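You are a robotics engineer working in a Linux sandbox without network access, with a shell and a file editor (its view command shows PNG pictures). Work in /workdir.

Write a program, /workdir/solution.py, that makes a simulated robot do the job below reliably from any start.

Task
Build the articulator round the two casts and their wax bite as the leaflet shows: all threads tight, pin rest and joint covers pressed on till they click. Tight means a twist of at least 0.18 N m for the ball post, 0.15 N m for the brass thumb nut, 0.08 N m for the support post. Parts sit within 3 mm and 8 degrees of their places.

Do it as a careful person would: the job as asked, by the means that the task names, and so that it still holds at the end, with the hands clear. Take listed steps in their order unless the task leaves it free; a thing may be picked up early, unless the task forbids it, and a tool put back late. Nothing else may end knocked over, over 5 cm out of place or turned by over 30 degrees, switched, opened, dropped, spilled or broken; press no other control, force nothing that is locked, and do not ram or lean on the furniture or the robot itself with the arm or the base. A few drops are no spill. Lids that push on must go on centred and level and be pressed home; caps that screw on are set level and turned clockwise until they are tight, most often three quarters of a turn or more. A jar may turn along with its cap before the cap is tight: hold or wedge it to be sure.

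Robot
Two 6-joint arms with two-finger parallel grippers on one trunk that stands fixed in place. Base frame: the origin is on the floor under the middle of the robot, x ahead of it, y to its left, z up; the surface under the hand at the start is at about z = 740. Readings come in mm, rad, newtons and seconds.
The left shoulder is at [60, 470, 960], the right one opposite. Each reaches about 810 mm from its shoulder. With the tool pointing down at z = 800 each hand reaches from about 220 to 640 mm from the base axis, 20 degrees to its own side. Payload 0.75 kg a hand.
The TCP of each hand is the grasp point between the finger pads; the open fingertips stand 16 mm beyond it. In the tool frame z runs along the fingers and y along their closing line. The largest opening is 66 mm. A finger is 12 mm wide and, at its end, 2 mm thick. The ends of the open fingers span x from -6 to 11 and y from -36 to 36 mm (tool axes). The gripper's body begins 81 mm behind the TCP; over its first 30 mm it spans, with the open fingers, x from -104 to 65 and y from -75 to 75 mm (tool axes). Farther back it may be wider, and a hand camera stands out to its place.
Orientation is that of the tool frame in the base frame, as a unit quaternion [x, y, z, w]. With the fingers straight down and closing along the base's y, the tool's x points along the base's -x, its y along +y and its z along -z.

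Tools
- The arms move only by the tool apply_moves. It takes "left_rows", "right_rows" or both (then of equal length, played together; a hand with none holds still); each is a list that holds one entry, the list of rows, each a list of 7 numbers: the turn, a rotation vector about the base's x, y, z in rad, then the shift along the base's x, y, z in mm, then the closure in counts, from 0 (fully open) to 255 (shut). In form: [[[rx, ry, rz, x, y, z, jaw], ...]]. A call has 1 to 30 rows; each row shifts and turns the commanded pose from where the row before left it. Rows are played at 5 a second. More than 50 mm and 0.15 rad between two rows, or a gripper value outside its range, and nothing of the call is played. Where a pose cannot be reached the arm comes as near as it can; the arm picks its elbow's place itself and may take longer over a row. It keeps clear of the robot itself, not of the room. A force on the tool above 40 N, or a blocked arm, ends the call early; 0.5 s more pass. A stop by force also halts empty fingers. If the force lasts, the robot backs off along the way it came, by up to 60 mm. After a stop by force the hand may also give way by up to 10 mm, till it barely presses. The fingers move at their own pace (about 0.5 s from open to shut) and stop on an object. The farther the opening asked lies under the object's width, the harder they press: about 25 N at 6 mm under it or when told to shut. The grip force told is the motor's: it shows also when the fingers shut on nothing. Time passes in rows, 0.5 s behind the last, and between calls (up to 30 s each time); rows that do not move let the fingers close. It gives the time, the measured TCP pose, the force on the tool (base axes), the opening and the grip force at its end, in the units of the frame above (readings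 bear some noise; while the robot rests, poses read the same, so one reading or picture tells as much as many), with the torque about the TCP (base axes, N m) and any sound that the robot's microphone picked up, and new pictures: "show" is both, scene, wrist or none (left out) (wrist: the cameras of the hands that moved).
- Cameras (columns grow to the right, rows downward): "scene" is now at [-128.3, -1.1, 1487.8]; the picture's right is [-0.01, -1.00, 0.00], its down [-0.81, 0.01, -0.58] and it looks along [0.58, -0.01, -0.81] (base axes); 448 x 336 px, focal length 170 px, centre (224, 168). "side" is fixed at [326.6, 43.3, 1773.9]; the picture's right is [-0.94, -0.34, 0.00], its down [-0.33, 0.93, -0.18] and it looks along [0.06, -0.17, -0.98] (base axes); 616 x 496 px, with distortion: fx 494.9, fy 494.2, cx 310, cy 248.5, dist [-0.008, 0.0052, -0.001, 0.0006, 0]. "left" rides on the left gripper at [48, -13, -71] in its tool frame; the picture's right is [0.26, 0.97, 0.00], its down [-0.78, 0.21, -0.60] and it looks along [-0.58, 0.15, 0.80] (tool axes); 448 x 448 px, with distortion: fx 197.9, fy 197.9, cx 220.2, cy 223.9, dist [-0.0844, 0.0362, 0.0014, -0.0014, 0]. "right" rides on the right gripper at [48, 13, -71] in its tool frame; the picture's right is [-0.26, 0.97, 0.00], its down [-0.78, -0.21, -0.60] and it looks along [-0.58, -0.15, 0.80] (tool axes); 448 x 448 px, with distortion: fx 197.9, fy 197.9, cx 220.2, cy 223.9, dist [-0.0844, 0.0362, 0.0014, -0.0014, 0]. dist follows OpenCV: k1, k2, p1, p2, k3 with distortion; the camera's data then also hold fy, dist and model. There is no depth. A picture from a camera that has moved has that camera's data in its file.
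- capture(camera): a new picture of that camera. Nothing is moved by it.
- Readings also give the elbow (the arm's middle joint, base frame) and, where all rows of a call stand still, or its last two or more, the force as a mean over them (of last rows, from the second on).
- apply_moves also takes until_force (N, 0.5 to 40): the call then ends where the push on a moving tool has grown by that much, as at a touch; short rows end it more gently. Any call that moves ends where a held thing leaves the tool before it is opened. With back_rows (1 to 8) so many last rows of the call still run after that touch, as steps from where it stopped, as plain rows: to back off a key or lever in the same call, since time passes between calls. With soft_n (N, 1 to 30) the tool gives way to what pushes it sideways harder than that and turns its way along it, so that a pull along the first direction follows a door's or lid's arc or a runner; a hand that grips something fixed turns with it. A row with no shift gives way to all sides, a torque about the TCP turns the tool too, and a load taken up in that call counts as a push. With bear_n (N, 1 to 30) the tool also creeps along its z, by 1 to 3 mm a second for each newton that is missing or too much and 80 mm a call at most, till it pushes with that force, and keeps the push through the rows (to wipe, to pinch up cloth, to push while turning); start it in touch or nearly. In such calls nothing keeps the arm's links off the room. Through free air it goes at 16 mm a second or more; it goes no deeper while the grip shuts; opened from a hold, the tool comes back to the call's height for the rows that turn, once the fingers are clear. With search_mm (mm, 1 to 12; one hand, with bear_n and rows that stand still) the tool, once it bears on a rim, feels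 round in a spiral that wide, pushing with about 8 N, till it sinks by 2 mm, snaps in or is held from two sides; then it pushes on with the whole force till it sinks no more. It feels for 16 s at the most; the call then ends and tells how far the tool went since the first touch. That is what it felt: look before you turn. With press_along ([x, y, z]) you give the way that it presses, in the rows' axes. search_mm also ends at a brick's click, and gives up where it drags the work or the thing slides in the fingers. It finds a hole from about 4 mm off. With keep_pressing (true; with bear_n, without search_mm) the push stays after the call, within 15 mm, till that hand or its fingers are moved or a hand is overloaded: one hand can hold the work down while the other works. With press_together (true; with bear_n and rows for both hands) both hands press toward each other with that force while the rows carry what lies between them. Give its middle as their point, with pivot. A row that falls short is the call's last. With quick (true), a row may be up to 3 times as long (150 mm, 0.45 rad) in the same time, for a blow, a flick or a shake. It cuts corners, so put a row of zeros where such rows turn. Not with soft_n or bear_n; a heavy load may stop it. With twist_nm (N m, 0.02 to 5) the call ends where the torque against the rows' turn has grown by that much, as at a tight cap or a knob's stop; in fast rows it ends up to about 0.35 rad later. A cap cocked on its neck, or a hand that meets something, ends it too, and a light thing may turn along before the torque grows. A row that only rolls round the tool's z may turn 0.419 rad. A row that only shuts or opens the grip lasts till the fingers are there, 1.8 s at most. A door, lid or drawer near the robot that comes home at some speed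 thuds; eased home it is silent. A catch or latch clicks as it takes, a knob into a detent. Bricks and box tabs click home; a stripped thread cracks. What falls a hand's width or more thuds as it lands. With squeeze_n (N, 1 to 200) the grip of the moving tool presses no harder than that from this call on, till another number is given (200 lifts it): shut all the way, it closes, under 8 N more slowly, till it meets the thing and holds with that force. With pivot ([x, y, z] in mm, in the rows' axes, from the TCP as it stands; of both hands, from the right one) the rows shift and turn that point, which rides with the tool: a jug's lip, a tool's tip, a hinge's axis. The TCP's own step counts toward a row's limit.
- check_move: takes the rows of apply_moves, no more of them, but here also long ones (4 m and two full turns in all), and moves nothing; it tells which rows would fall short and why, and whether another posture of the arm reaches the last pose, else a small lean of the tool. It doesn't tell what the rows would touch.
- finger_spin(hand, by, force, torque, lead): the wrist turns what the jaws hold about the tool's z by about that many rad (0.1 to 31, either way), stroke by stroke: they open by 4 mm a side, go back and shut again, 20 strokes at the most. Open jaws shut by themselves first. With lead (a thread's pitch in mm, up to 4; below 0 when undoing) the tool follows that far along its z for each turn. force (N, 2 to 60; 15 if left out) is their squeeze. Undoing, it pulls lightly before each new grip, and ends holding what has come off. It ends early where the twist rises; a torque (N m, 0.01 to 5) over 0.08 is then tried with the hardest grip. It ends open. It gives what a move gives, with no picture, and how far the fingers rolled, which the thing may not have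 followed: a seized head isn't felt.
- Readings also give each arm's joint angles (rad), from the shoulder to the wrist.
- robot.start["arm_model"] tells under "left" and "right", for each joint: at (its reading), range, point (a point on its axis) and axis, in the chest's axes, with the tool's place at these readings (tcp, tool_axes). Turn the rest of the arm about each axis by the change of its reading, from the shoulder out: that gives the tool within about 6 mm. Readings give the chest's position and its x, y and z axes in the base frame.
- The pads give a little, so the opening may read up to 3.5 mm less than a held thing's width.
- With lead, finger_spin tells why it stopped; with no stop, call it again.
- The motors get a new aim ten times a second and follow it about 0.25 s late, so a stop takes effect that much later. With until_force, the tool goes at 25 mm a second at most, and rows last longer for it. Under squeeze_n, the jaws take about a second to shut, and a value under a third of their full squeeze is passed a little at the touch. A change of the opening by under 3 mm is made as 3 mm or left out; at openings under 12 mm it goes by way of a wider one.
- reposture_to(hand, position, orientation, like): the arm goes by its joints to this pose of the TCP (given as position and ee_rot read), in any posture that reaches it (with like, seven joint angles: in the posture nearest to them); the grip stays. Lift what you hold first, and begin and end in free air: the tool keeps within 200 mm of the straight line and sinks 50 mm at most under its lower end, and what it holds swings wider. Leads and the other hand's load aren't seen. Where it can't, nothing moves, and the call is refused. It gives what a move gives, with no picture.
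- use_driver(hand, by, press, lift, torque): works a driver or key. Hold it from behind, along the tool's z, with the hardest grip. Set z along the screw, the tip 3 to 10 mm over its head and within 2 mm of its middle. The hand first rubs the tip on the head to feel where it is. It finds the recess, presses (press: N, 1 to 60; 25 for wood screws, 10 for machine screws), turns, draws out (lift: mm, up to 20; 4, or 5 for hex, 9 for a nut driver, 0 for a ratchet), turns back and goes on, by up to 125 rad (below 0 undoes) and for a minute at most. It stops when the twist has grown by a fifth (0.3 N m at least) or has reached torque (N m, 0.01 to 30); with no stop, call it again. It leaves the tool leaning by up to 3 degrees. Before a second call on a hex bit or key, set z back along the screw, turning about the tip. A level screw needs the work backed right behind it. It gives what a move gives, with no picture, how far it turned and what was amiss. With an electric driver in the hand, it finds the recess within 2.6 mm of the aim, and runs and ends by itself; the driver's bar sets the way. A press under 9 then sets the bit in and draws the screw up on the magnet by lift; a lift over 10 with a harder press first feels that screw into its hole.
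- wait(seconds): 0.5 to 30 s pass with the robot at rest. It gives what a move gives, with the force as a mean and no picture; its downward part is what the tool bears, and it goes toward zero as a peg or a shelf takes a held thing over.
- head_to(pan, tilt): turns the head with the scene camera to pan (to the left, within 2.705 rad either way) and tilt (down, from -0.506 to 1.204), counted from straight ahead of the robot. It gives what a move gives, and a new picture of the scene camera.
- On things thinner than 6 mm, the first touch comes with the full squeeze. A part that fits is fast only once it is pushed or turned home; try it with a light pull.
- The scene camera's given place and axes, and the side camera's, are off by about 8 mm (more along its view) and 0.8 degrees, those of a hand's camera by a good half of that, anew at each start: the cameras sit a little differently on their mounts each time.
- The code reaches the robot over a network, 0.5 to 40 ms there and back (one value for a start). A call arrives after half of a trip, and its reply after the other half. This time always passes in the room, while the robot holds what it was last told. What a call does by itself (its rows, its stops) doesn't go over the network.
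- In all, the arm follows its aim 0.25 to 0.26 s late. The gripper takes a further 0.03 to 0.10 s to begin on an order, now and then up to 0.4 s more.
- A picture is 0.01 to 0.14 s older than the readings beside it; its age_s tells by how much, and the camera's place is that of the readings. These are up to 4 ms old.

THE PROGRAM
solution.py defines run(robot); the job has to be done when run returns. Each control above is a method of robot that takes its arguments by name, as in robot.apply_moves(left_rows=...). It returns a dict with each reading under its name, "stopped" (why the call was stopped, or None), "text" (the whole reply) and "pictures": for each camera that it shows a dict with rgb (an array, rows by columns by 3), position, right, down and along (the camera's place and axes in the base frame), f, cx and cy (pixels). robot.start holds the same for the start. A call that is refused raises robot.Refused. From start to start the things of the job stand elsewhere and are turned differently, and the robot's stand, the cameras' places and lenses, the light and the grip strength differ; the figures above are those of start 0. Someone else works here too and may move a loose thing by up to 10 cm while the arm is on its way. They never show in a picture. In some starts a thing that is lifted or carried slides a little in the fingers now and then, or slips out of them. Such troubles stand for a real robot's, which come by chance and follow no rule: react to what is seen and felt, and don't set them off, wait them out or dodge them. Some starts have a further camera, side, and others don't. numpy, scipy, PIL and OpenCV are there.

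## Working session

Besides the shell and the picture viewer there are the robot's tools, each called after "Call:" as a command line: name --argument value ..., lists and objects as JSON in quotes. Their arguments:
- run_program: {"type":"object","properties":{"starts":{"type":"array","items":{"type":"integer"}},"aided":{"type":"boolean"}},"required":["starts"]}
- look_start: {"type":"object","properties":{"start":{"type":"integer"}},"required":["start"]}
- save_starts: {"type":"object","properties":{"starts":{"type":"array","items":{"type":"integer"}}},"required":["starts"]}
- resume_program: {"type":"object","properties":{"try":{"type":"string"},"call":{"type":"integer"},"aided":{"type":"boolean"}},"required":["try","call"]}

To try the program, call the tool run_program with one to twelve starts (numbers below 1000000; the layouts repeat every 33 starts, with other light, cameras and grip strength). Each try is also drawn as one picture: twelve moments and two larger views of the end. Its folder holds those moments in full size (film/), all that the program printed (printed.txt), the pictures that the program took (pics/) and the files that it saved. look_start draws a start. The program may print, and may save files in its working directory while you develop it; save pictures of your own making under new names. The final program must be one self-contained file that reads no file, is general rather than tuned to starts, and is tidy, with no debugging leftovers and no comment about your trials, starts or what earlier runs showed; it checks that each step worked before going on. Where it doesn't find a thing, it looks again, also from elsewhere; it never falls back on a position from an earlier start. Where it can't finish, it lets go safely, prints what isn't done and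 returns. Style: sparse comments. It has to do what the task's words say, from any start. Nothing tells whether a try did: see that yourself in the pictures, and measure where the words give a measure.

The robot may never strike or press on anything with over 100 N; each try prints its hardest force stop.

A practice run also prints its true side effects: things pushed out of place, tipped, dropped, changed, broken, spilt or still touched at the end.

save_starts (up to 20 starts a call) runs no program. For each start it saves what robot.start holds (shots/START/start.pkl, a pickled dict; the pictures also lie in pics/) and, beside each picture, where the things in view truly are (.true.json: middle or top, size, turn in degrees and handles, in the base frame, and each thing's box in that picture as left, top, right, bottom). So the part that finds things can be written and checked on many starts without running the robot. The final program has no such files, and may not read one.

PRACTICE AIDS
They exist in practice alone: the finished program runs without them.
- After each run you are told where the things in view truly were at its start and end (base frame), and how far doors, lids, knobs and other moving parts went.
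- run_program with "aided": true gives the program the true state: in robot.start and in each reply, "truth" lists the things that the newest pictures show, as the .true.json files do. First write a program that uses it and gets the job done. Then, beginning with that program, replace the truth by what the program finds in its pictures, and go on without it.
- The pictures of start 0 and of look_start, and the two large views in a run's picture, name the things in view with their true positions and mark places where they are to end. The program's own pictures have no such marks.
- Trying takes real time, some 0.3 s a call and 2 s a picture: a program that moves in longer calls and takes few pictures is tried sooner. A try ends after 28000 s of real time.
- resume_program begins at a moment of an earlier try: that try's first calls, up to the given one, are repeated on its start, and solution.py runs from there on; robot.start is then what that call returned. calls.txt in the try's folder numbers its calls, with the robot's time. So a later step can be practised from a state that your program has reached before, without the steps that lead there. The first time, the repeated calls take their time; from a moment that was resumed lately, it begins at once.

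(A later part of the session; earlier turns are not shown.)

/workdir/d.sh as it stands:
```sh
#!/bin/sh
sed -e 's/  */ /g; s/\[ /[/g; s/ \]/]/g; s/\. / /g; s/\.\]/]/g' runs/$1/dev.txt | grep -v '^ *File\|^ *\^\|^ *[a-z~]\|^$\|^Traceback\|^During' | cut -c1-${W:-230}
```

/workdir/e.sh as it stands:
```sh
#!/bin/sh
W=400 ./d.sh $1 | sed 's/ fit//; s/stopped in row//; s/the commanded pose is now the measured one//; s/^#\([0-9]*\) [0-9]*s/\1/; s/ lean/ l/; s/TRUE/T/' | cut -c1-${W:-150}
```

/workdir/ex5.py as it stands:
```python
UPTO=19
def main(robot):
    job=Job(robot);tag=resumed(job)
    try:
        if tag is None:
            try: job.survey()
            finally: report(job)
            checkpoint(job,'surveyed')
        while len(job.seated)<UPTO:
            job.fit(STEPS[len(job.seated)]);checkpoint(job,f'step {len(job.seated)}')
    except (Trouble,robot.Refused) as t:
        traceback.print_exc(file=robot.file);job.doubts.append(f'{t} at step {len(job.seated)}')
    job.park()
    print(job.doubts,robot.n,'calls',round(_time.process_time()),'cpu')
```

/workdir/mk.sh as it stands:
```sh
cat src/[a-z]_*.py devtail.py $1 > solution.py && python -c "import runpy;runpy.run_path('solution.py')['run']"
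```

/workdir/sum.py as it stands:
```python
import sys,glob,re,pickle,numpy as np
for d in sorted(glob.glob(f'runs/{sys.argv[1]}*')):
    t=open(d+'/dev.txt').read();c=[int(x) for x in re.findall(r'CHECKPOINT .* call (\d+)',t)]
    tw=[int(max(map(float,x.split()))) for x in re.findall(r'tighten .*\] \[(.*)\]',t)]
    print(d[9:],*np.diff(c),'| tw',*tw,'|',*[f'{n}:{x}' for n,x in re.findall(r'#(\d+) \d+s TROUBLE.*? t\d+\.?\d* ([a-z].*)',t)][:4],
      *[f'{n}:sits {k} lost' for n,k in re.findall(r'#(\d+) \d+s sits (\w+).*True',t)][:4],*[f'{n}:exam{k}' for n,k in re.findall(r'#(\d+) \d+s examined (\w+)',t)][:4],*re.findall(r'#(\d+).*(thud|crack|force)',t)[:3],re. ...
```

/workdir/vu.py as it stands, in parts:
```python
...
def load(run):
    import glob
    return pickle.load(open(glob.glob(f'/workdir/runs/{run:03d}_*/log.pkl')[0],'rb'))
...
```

Call:
resume_program --try "039_start105" --call 349

```text
start 105: the program ran to its end; ended at 1408 s after 218 calls; force stops 0; side effects: none; picture: runs/042_start105/film.png
truly, at the start (base frame, mm): articulator base middle [481.0, -137.0, 794.0], turned -95.0 degrees; pillar middle [528.0, 185.0, 781.0], turned -90.0 degrees; pillar middle [476.0, 185.0, 781.0], turned -90.0 degrees; cross bar middle [405.0, 30.0, 746.0], turned -111.0 degrees; green mounting plate middle [340.0, -409.0, 747.0], turned -61.0 degrees; plaster block middle [647.0, -207.0, 751.0], turned -92.0 degrees; lower cast middle [452.0, -428.0, 752.0], turned -88.0 degrees; wax bite middle [376.0, -320.0, 745.0], turned -90.0 degrees; upper cast middle [470.0, -329.0, 754.0], turned -108.0 degrees; plaster block middle [442.0, -529.0, 751.0], turned -104.0 degrees; red mounting plate middle [571.0, -422.0, 756.0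], turned -83.0 degrees; upper arm middle [576.0, 29.0, 751.0], turned -90.0 degrees; guide pin middle [579.0, 186.0, 812.0], turned -90.0 degrees; ball post middle [314.0, -96.0, 758.0], turned -82.0 degrees; ball post middle [335.0, -171.0, 758.0], turned -104.0 degrees; pin rest middle [336.0, -245.0, 748.0], turned -95.0 degrees
truly, at the end (base frame, mm): articulator base middle [375.0, -119.0, 794.0], turned -120.0 degrees; pillar middle [405.0, -200.0, 790.0], turned -139.0 degrees; pillar middle [461.0, -105.0, 790.0], turned -78.0 degrees; cross bar middle [432.0, -152.0, 831.0], turned -120.0 degrees; green mounting plate middle [340.0, -409.0, 747.0], turned -61.0 degrees; plaster block middle [647.0, -207.0, 751.0], turned -92.0 degrees; lower cast middle [452.0, -428.0, 752.0], turned -88.0 degrees; wax bite middle [376.0, -320.0, 745.0], turned -90.0 degrees; upper cast middle [470.0, -329.0, 754.0], turned -108.0 degrees; plaster block middle [442.0, -529.0, 751.0], turned -104.0 degrees; red mounting plate middle [571.0, -422.0, 756.0], turned -83.0 degrees; upper arm middle [576.0, 29.0, 751.0], turned -90.0 degrees; guide pin middle [579.0, 186.0, 812.0], turned -90.0 degrees; ball post middle [329.0, 18.0, 758.0], turned -81.0 degrees; ball post middle [536.0, -518.0, 758.0], turned -164.0 degrees; pin rest middle [323.0, -88.0, 763.0], turned -150.0 degrees
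[] 567 calls 32 cpu
```

```bash
cd /workdir; W=150 ./e.sh 042_start105 | grep -v " aim \| in \| over " | head -60
```

```text
397 TROUBLE pillar None W[497.3 186.6 757.3] y-94.7 t2.5 the pillar was not found again
412 examined pillar 0.86 W[471.3 434.1 749.9] y-66.8 t86.4 l w66.0 l0 F[1 -0 3] 93.57 False
415 hover pillar 0.88 W[471.8 435.4 750] y-66.7 t86.6 l w36.0 l34 F[-0 -0 3]
420 shut pillar 0.81 W[471.7 435.2 750.4] y-60.8 t87.5 l w19.0 l33 F[4 -2 -0]
421 lifted pillar 0.78 W[468.5 436.9 790.5] y-60.9 t89.1 l w19.0 l32 F[3 0 -6] False
426 down pillar 0.92 W[550.2 -61.3 740.9] y15.1 t0.3 l w19.0 l59 F[-8 8 7]
428 left pillar 0.66 W[550 -61.6 740] y14.9 t0.0 l w31.0 l58 F[10 -9 -6]
432 examined pillar 0.76 W[549.8 -61.4 740] y14.5 t0.0 r w66.0 l34 F[2 2 3] 0.04 True
440 examined pillar 0.69 W[549.7 -61.2 740] y13.8 t0.0 r w66.0 l34 F[2 -0 3] 0.02 True
448 examined pillar 0.57 W[549.7 -61.2 740] y14.2 t0.0 r w66.0 l34 F[2 3 4] 0.02 True
456 hover pillar 0.54 W[549.7 -61.3 740] y14.4 t0.0 r w36.0 l26 F[4 2 3]
460 shut pillar 0.51 W[550.4 -60.8 740] y14.2 t0.4 r w18.5 l26 F[11 8 -1]
461 lifted pillar 0.54 W[547.7 -61.5 779.6] y15.3 t0.7 r w18.5 l25 F[0 1 -4] False
463 TROUBLE pillar 0.55 B[-53.4 64.3 126.1] y90.2 t0.5 forced
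469 down pillar 0.58 W[511.9 -159.8 739.9] y44.1 t0.4 r w18.5 l25 F[-3 -1 5]
471 left pillar 0.47 W[511.9 -161 740] y44.6 t0.0 r w30.5 l25 F[-0 -0 -5]
476 hover pillar 0.62 W[511.7 -160.7 739.9] y44.5 t0.1 r w35.5 l0 F[3 2 2]
479 shut pillar 0.68 W[511.8 -161 739.9] y44.9 t0.2 r w19.0 l0 F[-7 -5 4]
480 lifted pillar 0.63 W[511.2 -161.3 784.3] y45.0 t0.5 r w19.0 l0 F[-0 0 -4] False
501 sits pillar 0.81 B[-56.6 65.5 12] y164.6 t0.6 r w31.6 l0 F[-2 -2 -4] 1.36 -2.58 False
501 SEATED pillar 0.81 B[-56.6 65.5 12] y164.6 t0.6 r w31.6 l0 F[-2 -2 -4] 1.36 -2.58
506 hover pillar 0.85 W[531.6 186.2 745.9] y-99.5 t0.1 l w35.9 l0 F[-2 1 2]
509 shut pillar 0.75 W[531.8 185.9 745.9] y-100.2 t0.2 l w18.8 l0 F[5 -4 6]
510 lifted pillar 0.73 W[530.3 187.6 784.4] y-100.3 t1.5 l w18.8 l1 F[1 0 -6] False
514 down pillar 0.65 W[349 80.3 739.5] y-160.0 t0.1 l w18.8 l2 F[-2 1 6]
516 left pillar 0.66 W[348.3 80.2 740] y-160.8 t0.0 l w30.8 l2 F[-0 1 -4]
521 hover pillar 0.62 W[348.3 80.3 740] y-160.5 t0.0 r w37.6 l17 F[1 3 3]
524 shut pillar 0.78 W[348 80.8 740] y-161.5 t0.2 r w18.8 l18 F[-1 -2 3]
525 lifted pillar 0.48 W[348.5 80.8 784.3] y-162.1 t0.1 r w18.8 l18 F[1 1 -4] False
549 sits pillar 0.95 B[54.5 65.3 13.6] y-30.2 t0.4 r w31.4 l18 F[-2 -1 -5] 0.87 -1.02 False
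549 SEATED pillar 0.95 B[54.5 65.3 13.6] y-30.2 t0.4 r w31.4 l18 F[-2 -1 -5] 0.87 -1.02
551 hover bar 0.97 W[407.6 32.5 739.9] y68.5 t0.2 r w40.6 l10 F[1 3 3]
554 shut bar 1.0 W[408 32.5 739.9] y68.2 t0.2 r w23.2 l10 F[-9 -13 2]
555 lifted bar 0.97 W[406.4 31.9 782.9] y68.1 t0.2 r w23.2 l10 F[-1 -2 -5] False
567 sits bar 0.94 B[-0.7 65.3 86.1] y-179.9 t0.6 r w35.2 l11 F[-2 -1 -4] 0.86 1.53 False
567 SEATED bar 0.94 B[-0.7 65.3 86.1] y-179.9 t0.6 r w35.2 l11 F[-2 -1 -4] 0.86 1.53
```

```bash
cd /workdir; sh mk.sh ex5.py; cp -r src src_043; df -h . | tail -1
```

```text
/dev/vda        252G  5.1G   77G   7% /
```

Call:
run_program --starts '[132,133,134,136,140,142,143,144,145,146,150,151]'

```text
start 132: the program ran to its end; ended at 2116 s after 902 calls; force stops 0; side effects: none; picture: runs/043_start132/film.png
truly, at the start (base frame, mm): articulator base middle [575.0, -168.0, 794.0], turned -101.0 degrees; pillar middle [528.0, 185.0, 781.0], turned -90.0 degrees; pillar middle [476.0, 185.0, 781.0], turned -90.0 degrees; cross bar middle [418.0, -68.0, 746.0], turned -103.0 degrees; green mounting plate middle [346.0, -400.0, 747.0], turned -73.0 degrees; plaster block middle [565.0, -309.0, 751.0], turned -69.0 degrees; lower cast middle [479.0, -413.0, 752.0], turned -87.0 degrees; wax bite middle [384.0, -313.0, 745.0], turned -85.0 degrees; upper cast middle [468.0, -312.0, 754.0], turned -117.0 degrees; plaster block middle [496.0, -498.0, 751.0], turned -101.0 degrees; red mounting plate middle [573.0, -403.0, 756.0], turned -106.0 degrees; upper arm middle [635.0, 57.0, 751.0], turned -97.0 degrees; guide pin middle [579.0, 186.0, 812.0], turned -90.0 degrees; ball post middle [336.0, -96.0, 758.0], turned -83.0 degrees;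 ball post middle [407.0, -192.0, 758.0], turned -97.0 degrees; pin rest middle [340.0, -211.0, 748.0], turned -96.0 degrees
truly, at the end (base frame, mm): articulator base middle [376.0, -96.0, 794.0], turned -124.0 degrees; pillar middle [400.0, -179.0, 790.0], turned -172.0 degrees; pillar middle [462.0, -88.0, 790.0], turned -151.0 degrees; cross bar middle [431.0, -133.0, 831.0], turned -124.0 degrees; green mounting plate middle [377.0, -97.0, 762.0], turned -125.0 degrees; plaster block middle [376.0, -96.0, 844.0], turned -123.0 degrees; lower cast middle [376.0, -97.0, 794.0], turned -126.0 degrees; wax bite middle [372.0, -94.0, 807.0], turned -125.0 degrees; upper cast middle [376.0, -97.0, 823.0], turned -124.0 degrees; plaster block middle [376.0, -96.0, 776.0], turned -126.0 degrees; red mounting plate middle [376.0, -97.0, 866.0], turned -123.0 degrees; upper arm middle [378.0, -97.0, 871.0], turned -124.0 degrees; guide pin middle [325.0, -62.0, 837.0], turned -125.0 degrees; ball post middle [462.0, -88.0, 855.0], turned -71.0 degrees; ball post middle [400.0, -179.0, 855.0], turned -97.0 degrees; pin rest middle [326.0, -62.0, 763.0], turned -139.0 degrees
[] 902 calls 106 cpu

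start 133: the program ran to its end; ended at 1987 s after 851 calls; force stops 0; side effects: none; picture: runs/043_start133/film.png
truly, at the start (base frame, mm): articulator base middle [528.0, -129.0, 794.0], turned -88.0 degrees; pillar middle [528.0, 185.0, 781.0], turned -90.0 degrees; pillar middle [476.0, 185.0, 781.0], turned -90.0 degrees; cross bar middle [354.0, 76.0, 746.0], turned -62.0 degrees; green mounting plate middle [371.0, -423.0, 747.0], turned -87.0 degrees; plaster block middle [552.0, -337.0, 751.0], turned -104.0 degrees; lower cast middle [488.0, -426.0, 752.0], turned -106.0 degrees; wax bite middle [332.0, -277.0, 745.0], turned -91.0 degrees; upper cast middle [458.0, -300.0, 754.0], turned -107.0 degrees; plaster block middle [484.0, -545.0, 751.0], turned -87.0 degrees; red mounting plate middle [621.0, -439.0, 756.0], turned -100.0 degrees; upper arm middle [516.0, 58.0, 751.0], turned -92.0 degrees; guide pin middle [579.0, 186.0, 812.0], turned -90.0 degrees; ball post middle [378.0, -66.0, 758.0], turned -112.0 degrees; ball post middle [398.0, -152.0, 758.0], turned -118.0 degrees; pin rest middle [335.0, -133.0, 748.0], turned -111.0 degrees
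truly, at the end (base frame, mm): articulator base middle [382.0, -104.0, 794.0], turned -114.0 degrees; pillar middle [419.0, -182.0, 790.0], turned -103.0 degrees; pillar middle [465.0, -82.0, 790.0], turned -160.0 degrees; cross bar middle [443.0, -131.0, 831.0], turned -114.0 degrees; green mounting plate middle [383.0, -105.0, 762.0], turned -115.0 degrees; plaster block middle [382.0, -105.0, 844.0], turned -115.0 degrees; lower cast middle [383.0, -106.0, 794.0], turned -116.0 degrees; wax bite middle [379.0, -104.0, 807.0], turned -116.0 degrees; upper cast middle [383.0, -105.0, 823.0], turned -115.0 degrees; plaster block middle [383.0, -105.0, 776.0], turned -116.0 degrees; red mounting plate middle [382.0, -106.0, 866.0], turned 65.0 degrees; upper arm middle [384.0, -106.0, 871.0], turned -115.0 degrees; guide pin middle [327.0, -79.0, 837.0], turned -128.0 degrees; ball post middle [420.0, -182.0, 855.0], turned -161.0 degrees; ball post middle [465.0, -82.0, 855.0], turned -102.0 degrees; pin rest middle [327.0, -79.0, 763.0], turned -116.0 degrees
[] 851 calls 93 cpu

start 134: the program ran to its end; ended at 2037 s after 891 calls; force stops 0; side effects: none; picture: runs/043_start134/film.png
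truly, at the start (base frame, mm): articulator base middle [559.0, -149.0, 794.0], turned -99.0 degrees; pillar middle [528.0, 185.0, 781.0], turned -90.0 degrees; pillar middle [476.0, 185.0, 781.0], turned -90.0 degrees; cross bar middle [343.0, 24.0, 746.0], turned -103.0 degrees; green mounting plate middle [326.0, -410.0, 747.0], turned -88.0 degrees; plaster block middle [566.0, -310.0, 751.0], turned -102.0 degrees; lower cast middle [469.0, -428.0, 752.0], turned -64.0 degrees; wax bite middle [358.0, -214.0, 745.0], turned -95.0 degrees; upper cast middle [467.0, -300.0, 754.0], turned -66.0 degrees; plaster block middle [444.0, -546.0, 751.0], turned -92.0 degrees; red mounting plate middle [560.0, -413.0, 756.0], turned -85.0 degrees; upper arm middle [502.0, 53.0, 751.0], turned -94.0 degrees; guide pin middle [579.0, 186.0, 812.0], turned -90.0 degrees; ball post middle [408.0, -118.0, 758.0], turned -85.0 degrees; ball post middle [424.0, -217.0, 758.0], turned -78.0 degrees; pin rest middle [347.0, -126.0, 748.0], turned -122.0 degrees
truly, at the end (base frame, mm): articulator base middle [390.0, -132.0, 794.0], turned -115.0 degrees; pillar middle [427.0, -211.0, 790.0], turned -154.0 degrees; pillar middle [474.0, -111.0, 790.0], turned -159.0 degrees; cross bar middle [450.0, -161.0, 831.0], turned -116.0 degrees; green mounting plate middle [392.0, -133.0, 762.0], turned -116.0 degrees; plaster block middle [391.0, -133.0, 844.0], turned -116.0 degrees; lower cast middle [391.0, -133.0, 794.0], turned -117.0 degrees; wax bite middle [387.0, -131.0, 807.0], turned -117.0 degrees; upper cast middle [390.0, -133.0, 823.0], turned -117.0 degrees; plaster block middle [391.0, -133.0, 776.0], turned -116.0 degrees; red mounting plate middle [391.0,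 -133.0, 866.0], turned -117.0 degrees; upper arm middle [393.0, -134.0, 871.0], turned -116.0 degrees; guide pin middle [336.0, -106.0, 837.0], turned -161.0 degrees; ball post middle [427.0, -211.0, 855.0], turned -137.0 degrees; ball post middle [474.0, -111.0, 855.0], turned -92.0 degrees; pin rest middle [336.0, -106.0, 763.0], turned -121.0 degrees
[] 891 calls 109 cpu

start 136: the program ran to its end; ended at 2111 s after 915 calls; force stops 0; side effects: none; picture: runs/043_start136/film.png
truly, at the start (base frame, mm): articulator base middle [577.0, -150.0, 794.0], turned -86.0 degrees; pillar middle [528.0, 185.0, 781.0], turned -90.0 degrees; pillar middle [476.0, 185.0, 781.0], turned -90.0 degrees; cross bar middle [380.0, 44.0, 746.0], turned -90.0 degrees; green mounting plate middle [380.0, -415.0, 747.0], turned -90.0 degrees; plaster block middle [572.0, -313.0, 751.0], turned -109.0 degrees; lower cast middle [467.0, -366.0, 752.0], turned -71.0 degrees; wax bite middle [379.0, -282.0, 745.0], turned -63.0 degrees; upper cast middle [477.0, -283.0, 754.0], turned -82.0 degrees; plaster block middle [481.0, -467.0, 751.0], turned -96.0 degrees; red mounting plate middle [575.0, -415.0, 756.0], turned -90.0 degrees; upper arm middle [542.0, 52.0, 751.0], turned -109.0 degrees; guide pin middle [579.0, 186.0, 812.0], turned -90.0 degrees; ball post middle [415.0, -97.0, 758.0], turned -105.0 degrees; ball post middle [439.0, -149.0, 758.0], turned -60.0 degrees; pin rest middle [368.0, -202.0, 748.0], turned -67.0 degrees
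truly, at the end (base frame, mm): articulator base middle [382.0, -147.0, 794.0], turned -106.0 degrees; pillar middle [431.0, -218.0, 790.0], turned -105.0 degrees; pillar middle [461.0, -113.0, 790.0], turned -167.0 degrees; cross bar middle [446.0, -165.0, 831.0], turned -106.0 degrees; green mounting plate middle [384.0, -148.0, 762.0], turned -106.0 degrees; plaster block middle [383.0, -148.0, 844.0], turned -106.0 degrees; lower cast middle [383.0, -149.0, 794.0], turned -106.0 degrees; wax bite middle [379.0, -148.0, 807.0], turned -106.0 degrees; upper cast middle [383.0, -148.0, 823.0], turned -106.0 degrees; plaster block middle [383.0, -148.0, 776.0], turned -106.0 degrees; red mounting plate middle [383.0, -149.0, 866.0], turned -106.0 degrees; upper arm middle [385.0, -149.0, 871.0], turned -106.0 degrees; guide pin middle [324.0, -131.0, 837.0], turned -149.0 degrees; ball post middle [431.0, -218.0, 855.0], turned 168.0 degrees; ball post middle [461.0, -113.0, 855.0], turned -29.0 degrees; pin rest middle [324.0, -131.0, 763.0], turned -123.0 degrees
[] 915 calls 107 cpu

start 140: the program ran to its end; ended at 2149 s after 923 calls; force stops 0; side effects: none; picture: runs/043_start140/film.png
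truly, at the start (base frame, mm): articulator base middle [506.0, -162.0, 794.0], turned -95.0 degrees; pillar middle [528.0, 185.0, 781.0], turned -90.0 degrees; pillar middle [476.0, 185.0, 781.0], turned -90.0 degrees; cross bar middle [400.0, 37.0, 746.0], turned -106.0 degrees; green mounting plate middle [349.0, -412.0, 747.0], turned -80.0 degrees; plaster block middle [568.0, -308.0, 751.0], turned -88.0 degrees; lower cast middle [490.0, -389.0, 752.0], turned -77.0 degrees; wax bite middle [377.0, -301.0, 745.0], turned -56.0 degrees; upper cast middle [458.0, -298.0, 754.0], turned -88.0 degrees; plaster block middle [504.0, -504.0, 751.0], turned -99.0 degrees; red mounting plate middle [621.0, -436.0, 756.0], turned -88.0 degrees; upper arm middle [587.0, 63.0, 751.0], turned -90.0 degrees; guide pin middle [579.0, 186.0, 812.0], turned -90.0 degrees; ball post middle [475.0, 6.0, 758.0], turned -90.0 degrees; ball post middle [317.0, -133.0, 758.0], turned -89.0 degrees; pin rest middle [344.0, -205.0, 748.0], turned -102.0 degrees
truly, at the end (base frame, mm): articulator base middle [362.0, -111.0, 794.0], turned -132.0 degrees; pillar middle [374.0, -196.0, 790.0], turned 166.0 degrees; pillar middle [447.0, -116.0, 790.0], turned -168.0 degrees; cross bar middle [411.0, -155.0, 831.0], turned -132.0 degrees; green mounting plate middle [363.0, -112.0, 762.0], turned -132.0 degrees; plaster block middle [363.0, -113.0, 844.0], turned -133.0 degrees; lower cast middle [363.0, -113.0, 794.0], turned -133.0 degrees; wax bite middle [360.0, -110.0, 807.0], turned -134.0 degrees; upper cast middle [363.0, -113.0, 823.0], turned -134.0 degrees; plaster block middle [363.0, -113.0, 776.0], turned -133.0 degrees; red mounting plate middle [363.0, -113.0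, 866.0], turned -133.0 degrees; upper arm middle [364.0, -113.0, 871.0], turned -133.0 degrees; guide pin middle [318.0, -70.0, 837.0], turned -123.0 degrees; ball post middle [374.0, -196.0, 855.0], turned -123.0 degrees; ball post middle [448.0, -115.0, 855.0], turned -89.0 degrees; pin rest middle [317.0, -70.0, 763.0], turned -165.0 degrees
[] 923 calls 102 cpu

start 142: the program ran to its end; ended at 2028 s after 875 calls; force stops 0; side effects: none; picture: runs/043_start142/film.png
truly, at the start (base frame, mm): articulator base middle [497.0, -148.0, 794.0], turned -85.0 degrees; pillar middle [528.0, 185.0, 781.0], turned -90.0 degrees; pillar middle [476.0, 185.0, 781.0], turned -90.0 degrees; cross bar middle [438.0, 45.0, 746.0], turned -56.0 degrees; green mounting plate middle [376.0, -419.0, 747.0], turned -70.0 degrees; plaster block middle [583.0, -326.0, 751.0], turned -94.0 degrees; lower cast middle [487.0, -421.0, 752.0], turned -94.0 degrees; wax bite middle [392.0, -320.0, 745.0], turned -80.0 degrees; upper cast middle [491.0, -297.0, 754.0], turned -71.0 degrees; plaster block middle [470.0, -534.0, 751.0], turned -92.0 degrees; red mounting plate middle [604.0, -433.0, 756.0], turned -67.0 degrees; upper arm middle [603.0, 42.0, 751.0], turned -87.0 degrees; guide pin middle [579.0, 186.0, 812.0], turned -90.0 degrees; ball post middle [337.0, -67.0, 758.0], turned -62.0 degrees; ball post middle [375.0, -156.0, 758.0], turned -93.0 degrees; pin rest middle [362.0, -235.0, 748.0], turned -75.0 degrees
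truly, at the end (base frame, mm): articulator base middle [366.0, -96.0, 794.0], turned -124.0 degrees; pillar middle [391.0, -178.0, 790.0], turned -153.0 degrees; pillar middle [452.0, -88.0, 790.0], turned -153.0 degrees; cross bar middle [422.0, -133.0, 831.0], turned -124.0 degrees; green mounting plate middle [367.0, -97.0, 762.0], turned -123.0 degrees; plaster block middle [366.0, -98.0, 844.0], turned -124.0 degrees; lower cast middle [366.0, -97.0, 794.0], turned -124.0 degrees; wax bite middle [362.0, -96.0, 807.0], turned -123.0 degrees; upper cast middle [366.0, -98.0, 823.0], turned -124.0 degrees; plaster block middle [367.0, -97.0, 776.0], turned -123.0 degrees; red mounting plate middle [366.0, -98.0, 866.0], turned 56.0 degrees; upper arm middle [368.0, -99.0, 871.0], turned -123.0 degrees; guide pin middle [315.0, -64.0, 837.0], turned -127.0 degrees; ball post middle [391.0, -179.0, 855.0], turned -100.0 degrees; ball post middle [452.0, -87.0, 855.0], turned -26.0 degrees; pin rest middle [316.0, -63.0, 763.0], turned -99.0 degrees
[] 875 calls 106 cpu

start 143: the program ran to its end; ended at 2130 s after 927 calls; force stops 0; side effects: none; picture: runs/043_start143/film.png
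truly, at the start (base frame, mm): articulator base middle [526.0, -152.0, 794.0], turned -86.0 degrees; pillar middle [528.0, 185.0, 781.0], turned -90.0 degrees; pillar middle [476.0, 185.0, 781.0], turned -90.0 degrees; cross bar middle [357.0, 20.0, 746.0], turned -86.0 degrees; green mounting plate middle [336.0, -420.0, 747.0], turned -99.0 degrees; plaster block middle [579.0, -315.0, 751.0], turned -94.0 degrees; lower cast middle [479.0, -376.0, 752.0], turned -73.0 degrees; wax bite middle [333.0, -296.0, 745.0], turned -83.0 degrees; upper cast middle [451.0, -289.0, 754.0], turned -92.0 degrees; plaster block middle [481.0, -559.0, 751.0], turned -80.0 degrees; red mounting plate middle [588.0, -444.0, 756.0], turned -119.0 degrees; upper arm middle [535.0, 29.0, 751.0], turned -89.0 degrees; guide pin middle [579.0, 186.0, 812.0], turned -90.0 degrees; ball post middle [322.0, -86.0, 758.0], turned -90.0 degrees; ball post middle [395.0, -133.0, 758.0], turned -83.0 degrees; pin rest middle [338.0, -220.0, 748.0], turned -104.0 degrees
truly, at the end (base frame, mm): articulator base middle [380.0, -122.0, 794.0], turned -123.0 degrees; pillar middle [406.0, -204.0, 790.0], turned -62.0 degrees; pillar middle [466.0, -111.0, 790.0], turned 177.0 degrees; cross bar middle [437.0, -157.0, 831.0], turned -123.0 degrees; green mounting plate middle [382.0, -123.0, 762.0], turned -123.0 degrees; plaster block middle [382.0, -122.0, 844.0], turned -125.0 degrees; lower cast middle [382.0, -123.0, 794.0], turned -125.0 degrees; wax bite middle [379.0, -120.0, 807.0], turned -126.0 degrees; upper cast middle [382.0, -122.0, 823.0], turned -125.0 degrees; plaster block middle [382.0, -123.0, 776.0], turned -125.0 degrees; red mounting plate middle [382.0, -122.0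, 866.0], turned -126.0 degrees; upper arm middle [384.0, -122.0, 871.0], turned -124.0 degrees; guide pin middle [331.0, -88.0, 837.0], turned -105.0 degrees; ball post middle [466.0, -112.0, 855.0], turned -119.0 degrees; ball post middle [406.0, -204.0, 855.0], turned -49.0 degrees; pin rest middle [330.0, -89.0, 763.0], turned -177.0 degrees
[] 927 calls 129 cpu

start 144: the program ran to its end; ended at 2001 s after 868 calls; force stops 0; side effects: none; picture: runs/043_start144/film.png
truly, at the start (base frame, mm): articulator base middle [480.0, -196.0, 794.0], turned -95.0 degrees; pillar middle [528.0, 185.0, 781.0], turned -90.0 degrees; pillar middle [476.0, 185.0, 781.0], turned -90.0 degrees; cross bar middle [366.0, 12.0, 746.0], turned -105.0 degrees; green mounting plate middle [383.0, -434.0, 747.0], turned -95.0 degrees; plaster block middle [563.0, -327.0, 751.0], turned -88.0 degrees; lower cast middle [479.0, -416.0, 752.0], turned -99.0 degrees; wax bite middle [354.0, -327.0, 745.0], turned -76.0 degrees; upper cast middle [473.0, -337.0, 754.0], turned -87.0 degrees; plaster block middle [466.0, -535.0, 751.0], turned -80.0 degrees; red mounting plate middle [591.0, -451.0, 756.0], turned -104.0 degrees; upper arm middle [509.0, 10.0, 751.0], turned -106.0 degrees; guide pin middle [579.0, 186.0, 812.0], turned -90.0 degrees; ball post middle [355.0, -95.0, 758.0], turned -90.0 degrees; ball post middle [325.0, -147.0, 758.0], turned -83.0 degrees; pin rest middle [332.0, -232.0, 748.0], turned -82.0 degrees
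truly, at the end (base frame, mm): articulator base middle [371.0, -138.0, 794.0], turned -125.0 degrees; pillar middle [394.0, -221.0, 790.0], turned -158.0 degrees; pillar middle [457.0, -132.0, 790.0], turned -152.0 degrees; cross bar middle [425.0, -177.0, 831.0], turned -126.0 degrees; green mounting plate middle [372.0, -139.0, 762.0], turned -126.0 degrees; plaster block middle [372.0, -138.0, 844.0], turned -126.0 degrees; lower cast middle [371.0, -139.0, 794.0], turned -126.0 degrees; wax bite middle [367.0, -136.0, 807.0], turned -126.0 degrees; upper cast middle [372.0, -138.0, 823.0], turned -126.0 degrees; plaster block middle [371.0, -139.0, 776.0], turned -126.0 degrees; red mounting plate middle [372.0, -138.0, 866.0], turned -126.0 degrees; upper arm middle [375.0, -139.0, 871.0], turned -126.0 degrees; guide pin middle [323.0, -101.0, 837.0], turned -149.0 degrees; ball post middle [457.0, -132.0, 855.0], turned -137.0 degrees; ball post middle [394.0, -221.0, 855.0], turned 177.0 degrees; pin rest middle [322.0, -103.0, 763.0], turned -127.0 degrees
[] 868 calls 103 cpu

start 145: the program ran to its end; ended at 1956 s after 851 calls; force stops 0; side effects: none; picture: runs/043_start145/film.png
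truly, at the start (base frame, mm): articulator base middle [540.0, -165.0, 794.0], turned -92.0 degrees; pillar middle [528.0, 185.0, 781.0], turned -90.0 degrees; pillar middle [476.0, 185.0, 781.0], turned -90.0 degrees; cross bar middle [369.0, 75.0, 746.0], turned -92.0 degrees; green mounting plate middle [342.0, -395.0, 747.0], turned -87.0 degrees; plaster block middle [553.0, -304.0, 751.0], turned -109.0 degrees; lower cast middle [452.0, -409.0, 752.0], turned -89.0 degrees; wax bite middle [332.0, -225.0, 745.0], turned -102.0 degrees; upper cast middle [453.0, -318.0, 754.0], turned -114.0 degrees; plaster block middle [458.0, -553.0, 751.0], turned -123.0 degrees; red mounting plate middle [629.0, -436.0, 756.0], turned -91.0 degrees; upper arm middle [526.0, 28.0, 751.0], turned -86.0 degrees; guide pin middle [579.0, 186.0, 812.0], turned -90.0 degrees; ball post middle [341.0, -35.0, 758.0], turned -113.0 degrees; ball post middle [364.0, -135.0, 758.0], turned -63.0 degrees; pin rest middle [410.0, -226.0, 748.0], turned -89.0 degrees
truly, at the end (base frame, mm): articulator base middle [392.0, -139.0, 794.0], turned -100.0 degrees; pillar middle [448.0, -204.0, 790.0], turned -84.0 degrees; pillar middle [467.0, -97.0, 790.0], turned -163.0 degrees; cross bar middle [457.0, -151.0, 831.0], turned -100.0 degrees; green mounting plate middle [393.0, -139.0, 762.0], turned -101.0 degrees; plaster block middle [393.0, -140.0, 844.0], turned -100.0 degrees; lower cast middle [393.0, -139.0, 794.0], turned -103.0 degrees; wax bite middle [388.0, -139.0, 807.0], turned -102.0 degrees; upper cast middle [393.0, -140.0, 823.0], turned -101.0 degrees; plaster block middle [393.0, -140.0, 776.0], turned -102.0 degrees; red mounting plate middle [392.0, -141.0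, 866.0], turned -100.0 degrees; upper arm middle [394.0, -140.0, 871.0], turned -100.0 degrees; guide pin middle [333.0, -130.0, 837.0], turned -96.0 degrees; ball post middle [448.0, -205.0, 855.0], turned -138.0 degrees; ball post middle [467.0, -97.0, 855.0], turned -89.0 degrees; pin rest middle [333.0, -129.0, 763.0], turned -48.0 degrees
[] 851 calls 111 cpu

start 146: the program ran to its end; ended at 2176 s after 910 calls; force stops 0; side effects: none; picture: runs/043_start146/film.png
truly, at the start (base frame, mm): articulator base middle [535.0, -162.0, 794.0], turned -102.0 degrees; pillar middle [528.0, 185.0, 781.0], turned -90.0 degrees; pillar middle [476.0, 185.0, 781.0], turned -90.0 degrees; cross bar middle [359.0, 4.0, 746.0], turned -72.0 degrees; green mounting plate middle [369.0, -423.0, 747.0], turned -88.0 degrees; plaster block middle [563.0, -308.0, 751.0], turned -96.0 degrees; lower cast middle [459.0, -423.0, 752.0], turned -100.0 degrees; wax bite middle [362.0, -323.0, 745.0], turned -89.0 degrees; upper cast middle [460.0, -318.0, 754.0], turned -110.0 degrees; plaster block middle [475.0, -519.0, 751.0], turned -72.0 degrees; red mounting plate middle [586.0, -446.0, 756.0], turned -72.0 degrees; upper arm middle [506.0, 67.0, 751.0], turned -97.0 degrees; guide pin middle [579.0, 186.0, 812.0], turned -90.0 degrees; ball post middle [411.0, -146.0, 758.0], turned -91.0 degrees; ball post middle [345.0, -106.0, 758.0], turned -94.0 degrees; pin rest middle [350.0, -202.0, 748.0], turned -98.0 degrees
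truly, at the end (base frame, mm): articulator base middle [375.0, -132.0, 794.0], turned -121.0 degrees; pillar middle [404.0, -213.0, 790.0], turned -153.0 degrees; pillar middle [460.0, -119.0, 790.0], turned -180.0 degrees; cross bar middle [432.0, -165.0, 831.0], turned -122.0 degrees; green mounting plate middle [376.0, -133.0, 762.0], turned -121.0 degrees; plaster block middle [375.0, -133.0, 844.0], turned -121.0 degrees; lower cast middle [375.0, -134.0, 794.0], turned -121.0 degrees; wax bite middle [372.0, -131.0, 807.0], turned -121.0 degrees; upper cast middle [375.0, -133.0, 823.0], turned -121.0 degrees; plaster block middle [376.0, -133.0, 776.0], turned -121.0 degrees; red mounting plate middle [375.0, -133.0, 866.0], turned -121.0 degrees; upper arm middle [377.0, -134.0, 871.0], turned -121.0 degrees; guide pin middle [323.0, -101.0, 837.0], turned -143.0 degrees; ball post middle [404.0, -213.0, 855.0], turned -64.0 degrees; ball post middle [460.0, -119.0, 855.0], turned -70.0 degrees; pin rest middle [323.0, -101.0, 763.0], turned 156.0 degrees
[] 910 calls 113 cpu

start 150: the program ran to its end; ended at 2161 s after 942 calls; force stops 0; side effects: none; picture: runs/043_start150/film.png
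truly, at the start (base frame, mm): articulator base middle [510.0, -145.0, 794.0], turned -87.0 degrees; pillar middle [528.0, 185.0, 781.0], turned -90.0 degrees; pillar middle [476.0, 185.0, 781.0], turned -90.0 degrees; cross bar middle [313.0, -4.0, 746.0], turned -91.0 degrees; green mounting plate middle [334.0, -401.0, 747.0], turned -83.0 degrees; plaster block middle [558.0, -328.0, 751.0], turned -103.0 degrees; lower cast middle [473.0, -415.0, 752.0], turned -80.0 degrees; wax bite middle [357.0, -313.0, 745.0], turned -77.0 degrees; upper cast middle [473.0, -283.0, 754.0], turned -67.0 degrees; plaster block middle [499.0, -539.0, 751.0], turned -110.0 degrees; red mounting plate middle [593.0, -449.0, 756.0], turned -77.0 degrees; upper arm middle [499.0, 27.0, 751.0], turned -81.0 degrees; guide pin middle [579.0, 186.0, 812.0], turned -90.0 degrees; ball post middle [366.0, -80.0, 758.0], turned -86.0 degrees; ball post middle [373.0, -125.0, 758.0], turned -89.0 degrees; pin rest middle [384.0, -227.0, 748.0], turned -94.0 degrees
truly, at the end (base frame, mm): articulator base middle [375.0, -77.0, 794.0], turned -132.0 degrees; pillar middle [388.0, -162.0, 790.0], turned -176.0 degrees; pillar middle [461.0, -80.0, 790.0], turned -164.0 degrees; cross bar middle [424.0, -121.0, 831.0], turned -132.0 degrees; green mounting plate middle [376.0, -78.0, 762.0], turned -132.0 degrees; plaster block middle [376.0, -78.0, 844.0], turned -132.0 degrees; lower cast middle [376.0, -78.0, 794.0], turned -132.0 degrees; wax bite middle [373.0, -75.0, 807.0], turned -132.0 degrees; upper cast middle [376.0, -79.0, 823.0], turned -132.0 degrees; plaster block middle [376.0, -78.0, 776.0], turned -133.0 degrees; red mounting plate middle [376.0, -79.0, 866.0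], turned 48.0 degrees; upper arm middle [378.0, -80.0, 871.0], turned -132.0 degrees; guide pin middle [330.0, -37.0, 837.0], turned -112.0 degrees; ball post middle [388.0, -162.0, 855.0], turned -48.0 degrees; ball post middle [462.0, -80.0, 855.0], turned -154.0 degrees; pin rest middle [330.0, -37.0, 763.0], turned -139.0 degrees
[] 942 calls 109 cpu

start 151: the program ran to its end; ended at 2280 s after 969 calls; force stops 0; side effects: none; picture: runs/043_start151/film.png
truly, at the start (base frame, mm): articulator base middle [530.0, -160.0, 794.0], turned -95.0 degrees; pillar middle [528.0, 185.0, 781.0], turned -90.0 degrees; pillar middle [476.0, 185.0, 781.0], turned -90.0 degrees; cross bar middle [351.0, 61.0, 746.0], turned -84.0 degrees; green mounting plate middle [343.0, -413.0, 747.0], turned -77.0 degrees; plaster block middle [579.0, -308.0, 751.0], turned -78.0 degrees; lower cast middle [457.0, -411.0, 752.0], turned -91.0 degrees; wax bite middle [364.0, -317.0, 745.0], turned -108.0 degrees; upper cast middle [498.0, -336.0, 754.0], turned -88.0 degrees; plaster block middle [490.0, -547.0, 751.0], turned -78.0 degrees; red mounting plate middle [581.0, -446.0, 756.0], turned -78.0 degrees; upper arm middle [512.0, 35.0, 751.0], turned -68.0 degrees; guide pin middle [579.0, 186.0, 812.0], turned -90.0 degrees; ball post middle [332.0, -106.0, 758.0], turned -80.0 degrees; ball post middle [346.0, -155.0, 758.0], turned -84.0 degrees; pin rest middle [390.0, -236.0, 748.0], turned -81.0 degrees
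truly, at the end (base frame, mm): articulator base middle [369.0, -106.0, 794.0], turned -135.0 degrees; pillar middle [377.0, -192.0, 790.0], turned -90.0 degrees; pillar middle [455.0, -115.0, 790.0], turned -165.0 degrees; cross bar middle [416.0, -153.0, 831.0], turned -136.0 degrees; green mounting plate middle [370.0, -108.0, 762.0], turned -135.0 degrees; plaster block middle [370.0, -108.0, 844.0], turned -135.0 degrees; lower cast middle [370.0, -109.0, 794.0], turned -135.0 degrees; wax bite middle [367.0, -106.0, 807.0], turned -136.0 degrees; upper cast middle [370.0, -108.0, 823.0], turned -135.0 degrees; plaster block middle [370.0, -108.0, 776.0], turned -135.0 degrees; red mounting plate middle [369.0, -108.0, 866.0], turned 45.0 degrees; upper arm middle [371.0, -108.0, 871.0], turned -136.0 degrees; guide pin middle [326.0, -63.0, 837.0], turned -120.0 degrees; ball post middle [455.0, -115.0, 855.0], turned -98.0 degrees; ball post middle [376.0, -192.0, 855.0], turned -79.0 degrees; pin rest middle [326.0, -63.0, 763.0], turned -167.0 degrees
[] 969 calls 128 cpu
```

```bash
cd /workdir; python sum.py 043
```

```text
start132 22 94 30 37 84 70 19 17 16 14 15 16 20 57 171 79 74 29 18 | tw 29 30 27 17 | 
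start133 36 75 43 27 92 72 18 17 17 17 13 16 18 42 136 81 73 19 19 | tw 5 27 24 22 11 | 
start134 17 97 46 40 116 74 16 36 20 17 15 19 19 38 102 73 74 24 24 | tw 3 20 26 27 27 16 | 
start136 17 96 47 48 76 80 44 26 22 16 15 18 16 51 114 85 80 24 20 | tw 27 25 21 16 | 563:the arm slipped out 
start140 44 81 50 28 89 106 18 21 19 20 15 17 16 43 133 62 77 32 32 | tw 17 35 28 16 24 13 | 
start142 34 84 42 40 91 77 21 18 18 20 22 20 17 39 102 78 79 30 23 | tw 15 27 26 26 14 | 
start143 22 110 43 17 90 77 16 16 22 18 15 19 21 38 173 81 74 24 19 | tw 20 30 27 16 29 15 | 
start144 45 82 46 25 78 91 19 15 23 19 15 18 17 38 137 58 77 25 20 | tw 26 22 30 16 24 17 | 
start145 34 92 42 21 94 76 14 22 16 19 16 17 16 39 130 70 74 21 18 | tw 18 30 26 24 16 | 86:the base slipped out 
start146 33 132 42 57 73 80 16 15 15 16 14 17 18 34 141 69 74 21 23 | tw 31 24 30 16 | 102:the rest is not where it was left 108:examrest 
start150 36 95 28 98 93 73 27 20 19 21 17 16 19 28 116 77 74 21 18 | tw 21 29 29 26 15 | 272:the bar would not go on 
start151 43 102 61 23 81 86 29 25 19 16 20 19 37 35 141 86 80 23 19 | tw 25 23 23 15 | 556:the red slipped out 565:examred 
```

```bash
cd /workdir; python - <<'E'
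import json
for x in json.load(open('shots/0/pics/000_side.true.json'))['things']:
    print(x['name'],x.get('size'),x.get('centre'),{k:v for k,v in x.items() if k not in('name','size','centre','box','yaw','tilt','foot_top_z')})
E
```

```text
articulator base [144.0, 165.0, 108.0] [575.0, -168.0, 794.0] {}
pillar [20.0, 20.0, 70.0] [528.0, 185.0, 781.0] {}
pillar [20.0, 20.0, 70.0] [476.0, 185.0, 781.0] {}
cross bar [140.0, 24.0, 12.0] [418.0, -68.0, 746.0] {}
green mounting plate [56.0, 56.0, 15.0] [346.0, -400.0, 747.0] {}
plaster block [58.0, 52.0, 22.0] [565.0, -309.0, 751.0] {}
lower cast [58.0, 52.0, 24.0] [479.0, -413.0, 752.0] {}
wax bite [59.0, 45.0, 11.0] [384.0, -313.0, 745.0] {}
upper cast [58.0, 52.0, 29.0] [468.0, -312.0, 754.0] {}
plaster block [58.0, 52.0, 22.0] [496.0, -498.0, 751.0] {}
red mounting plate [56.0, 56.0, 32.0] [573.0, -403.0, 756.0] {}
upper arm [140.0, 155.0, 22.0] [635.0, 57.0, 751.0] {}
guide pin [16.0, 16.0, 131.0] [579.0, 186.0, 812.0] {}
ball post [26.0, 26.0, 36.0] [336.0, -96.0, 758.0] {}
ball post [26.0, 26.0, 36.0] [407.0, -192.0, 758.0] {}
pin rest [34.0, 34.0, 16.0] [340.0, -211.0, 748.0] {}
```

View /workdir/runs/043_start151/film.png

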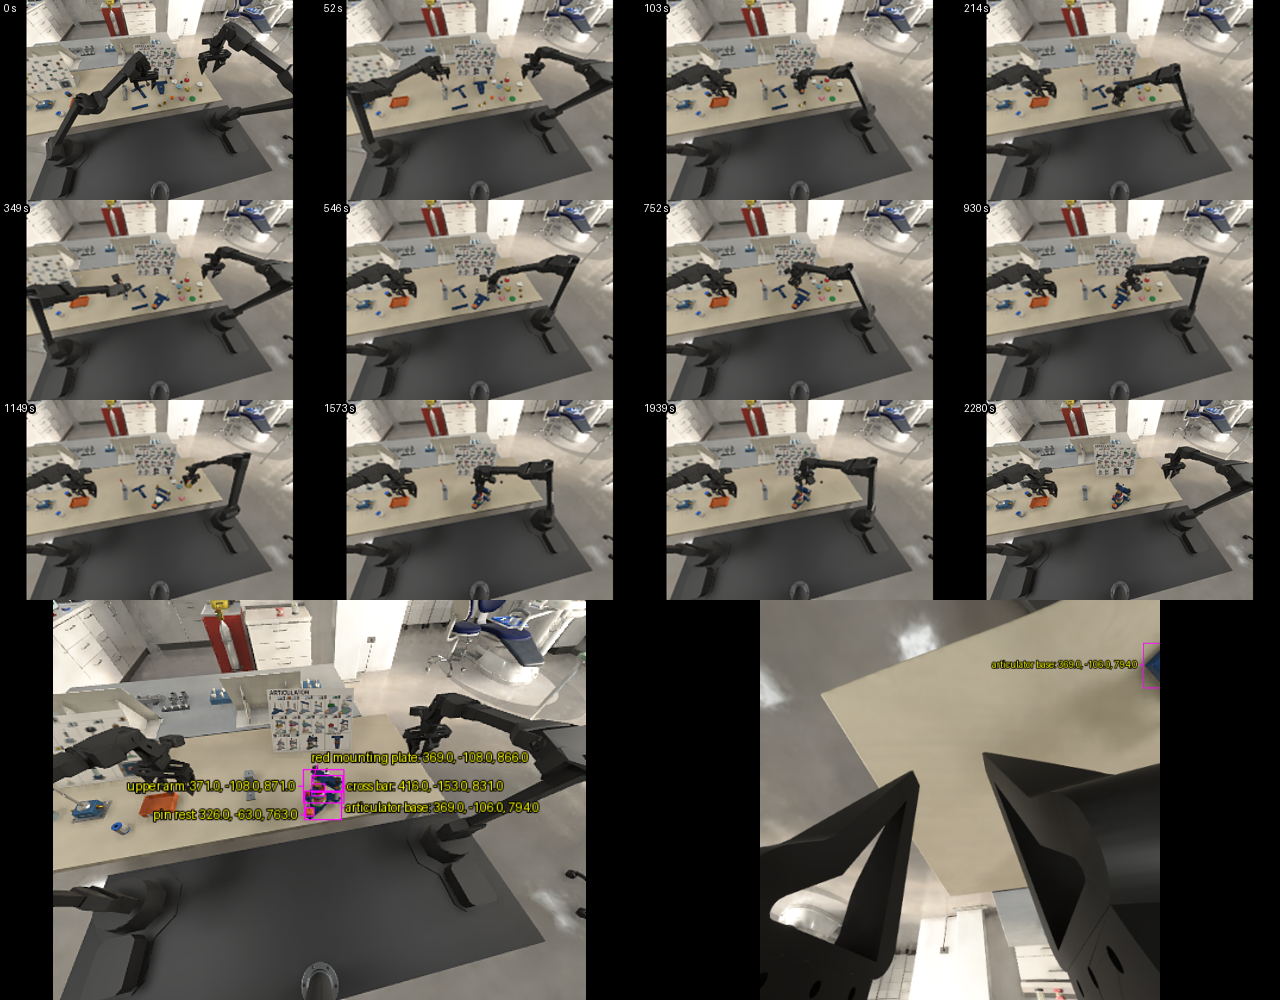

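```bash
cd /workdir; cat > ends.py <<'E'
import sys,glob,os,cv2,numpy as np
out=[]
for d in sorted(glob.glob(f'runs/{sys.argv[1]}*')):
    fs=sorted(glob.glob(d+'/pics/*.png'),key=lambda f:int(os.path.basename(f).split('_')[0]))
    a=cv2.imread(fs[-int(sys.argv[2])])[::-1,::-1].copy();cv2.putText(a,d[9:],(5,20),0,.6,(0,255,255),2);out.append(a)
while len(out)%4: out.append(out[0]*0)
cv2.imwrite('v/a.png',np.vstack([np.hstack(out[i:i+4]) for i in range(0,len(out),4)]))
E
python ends.py 043 1; ls v | head -40
```

```text
a.png
b.png
c.png
```

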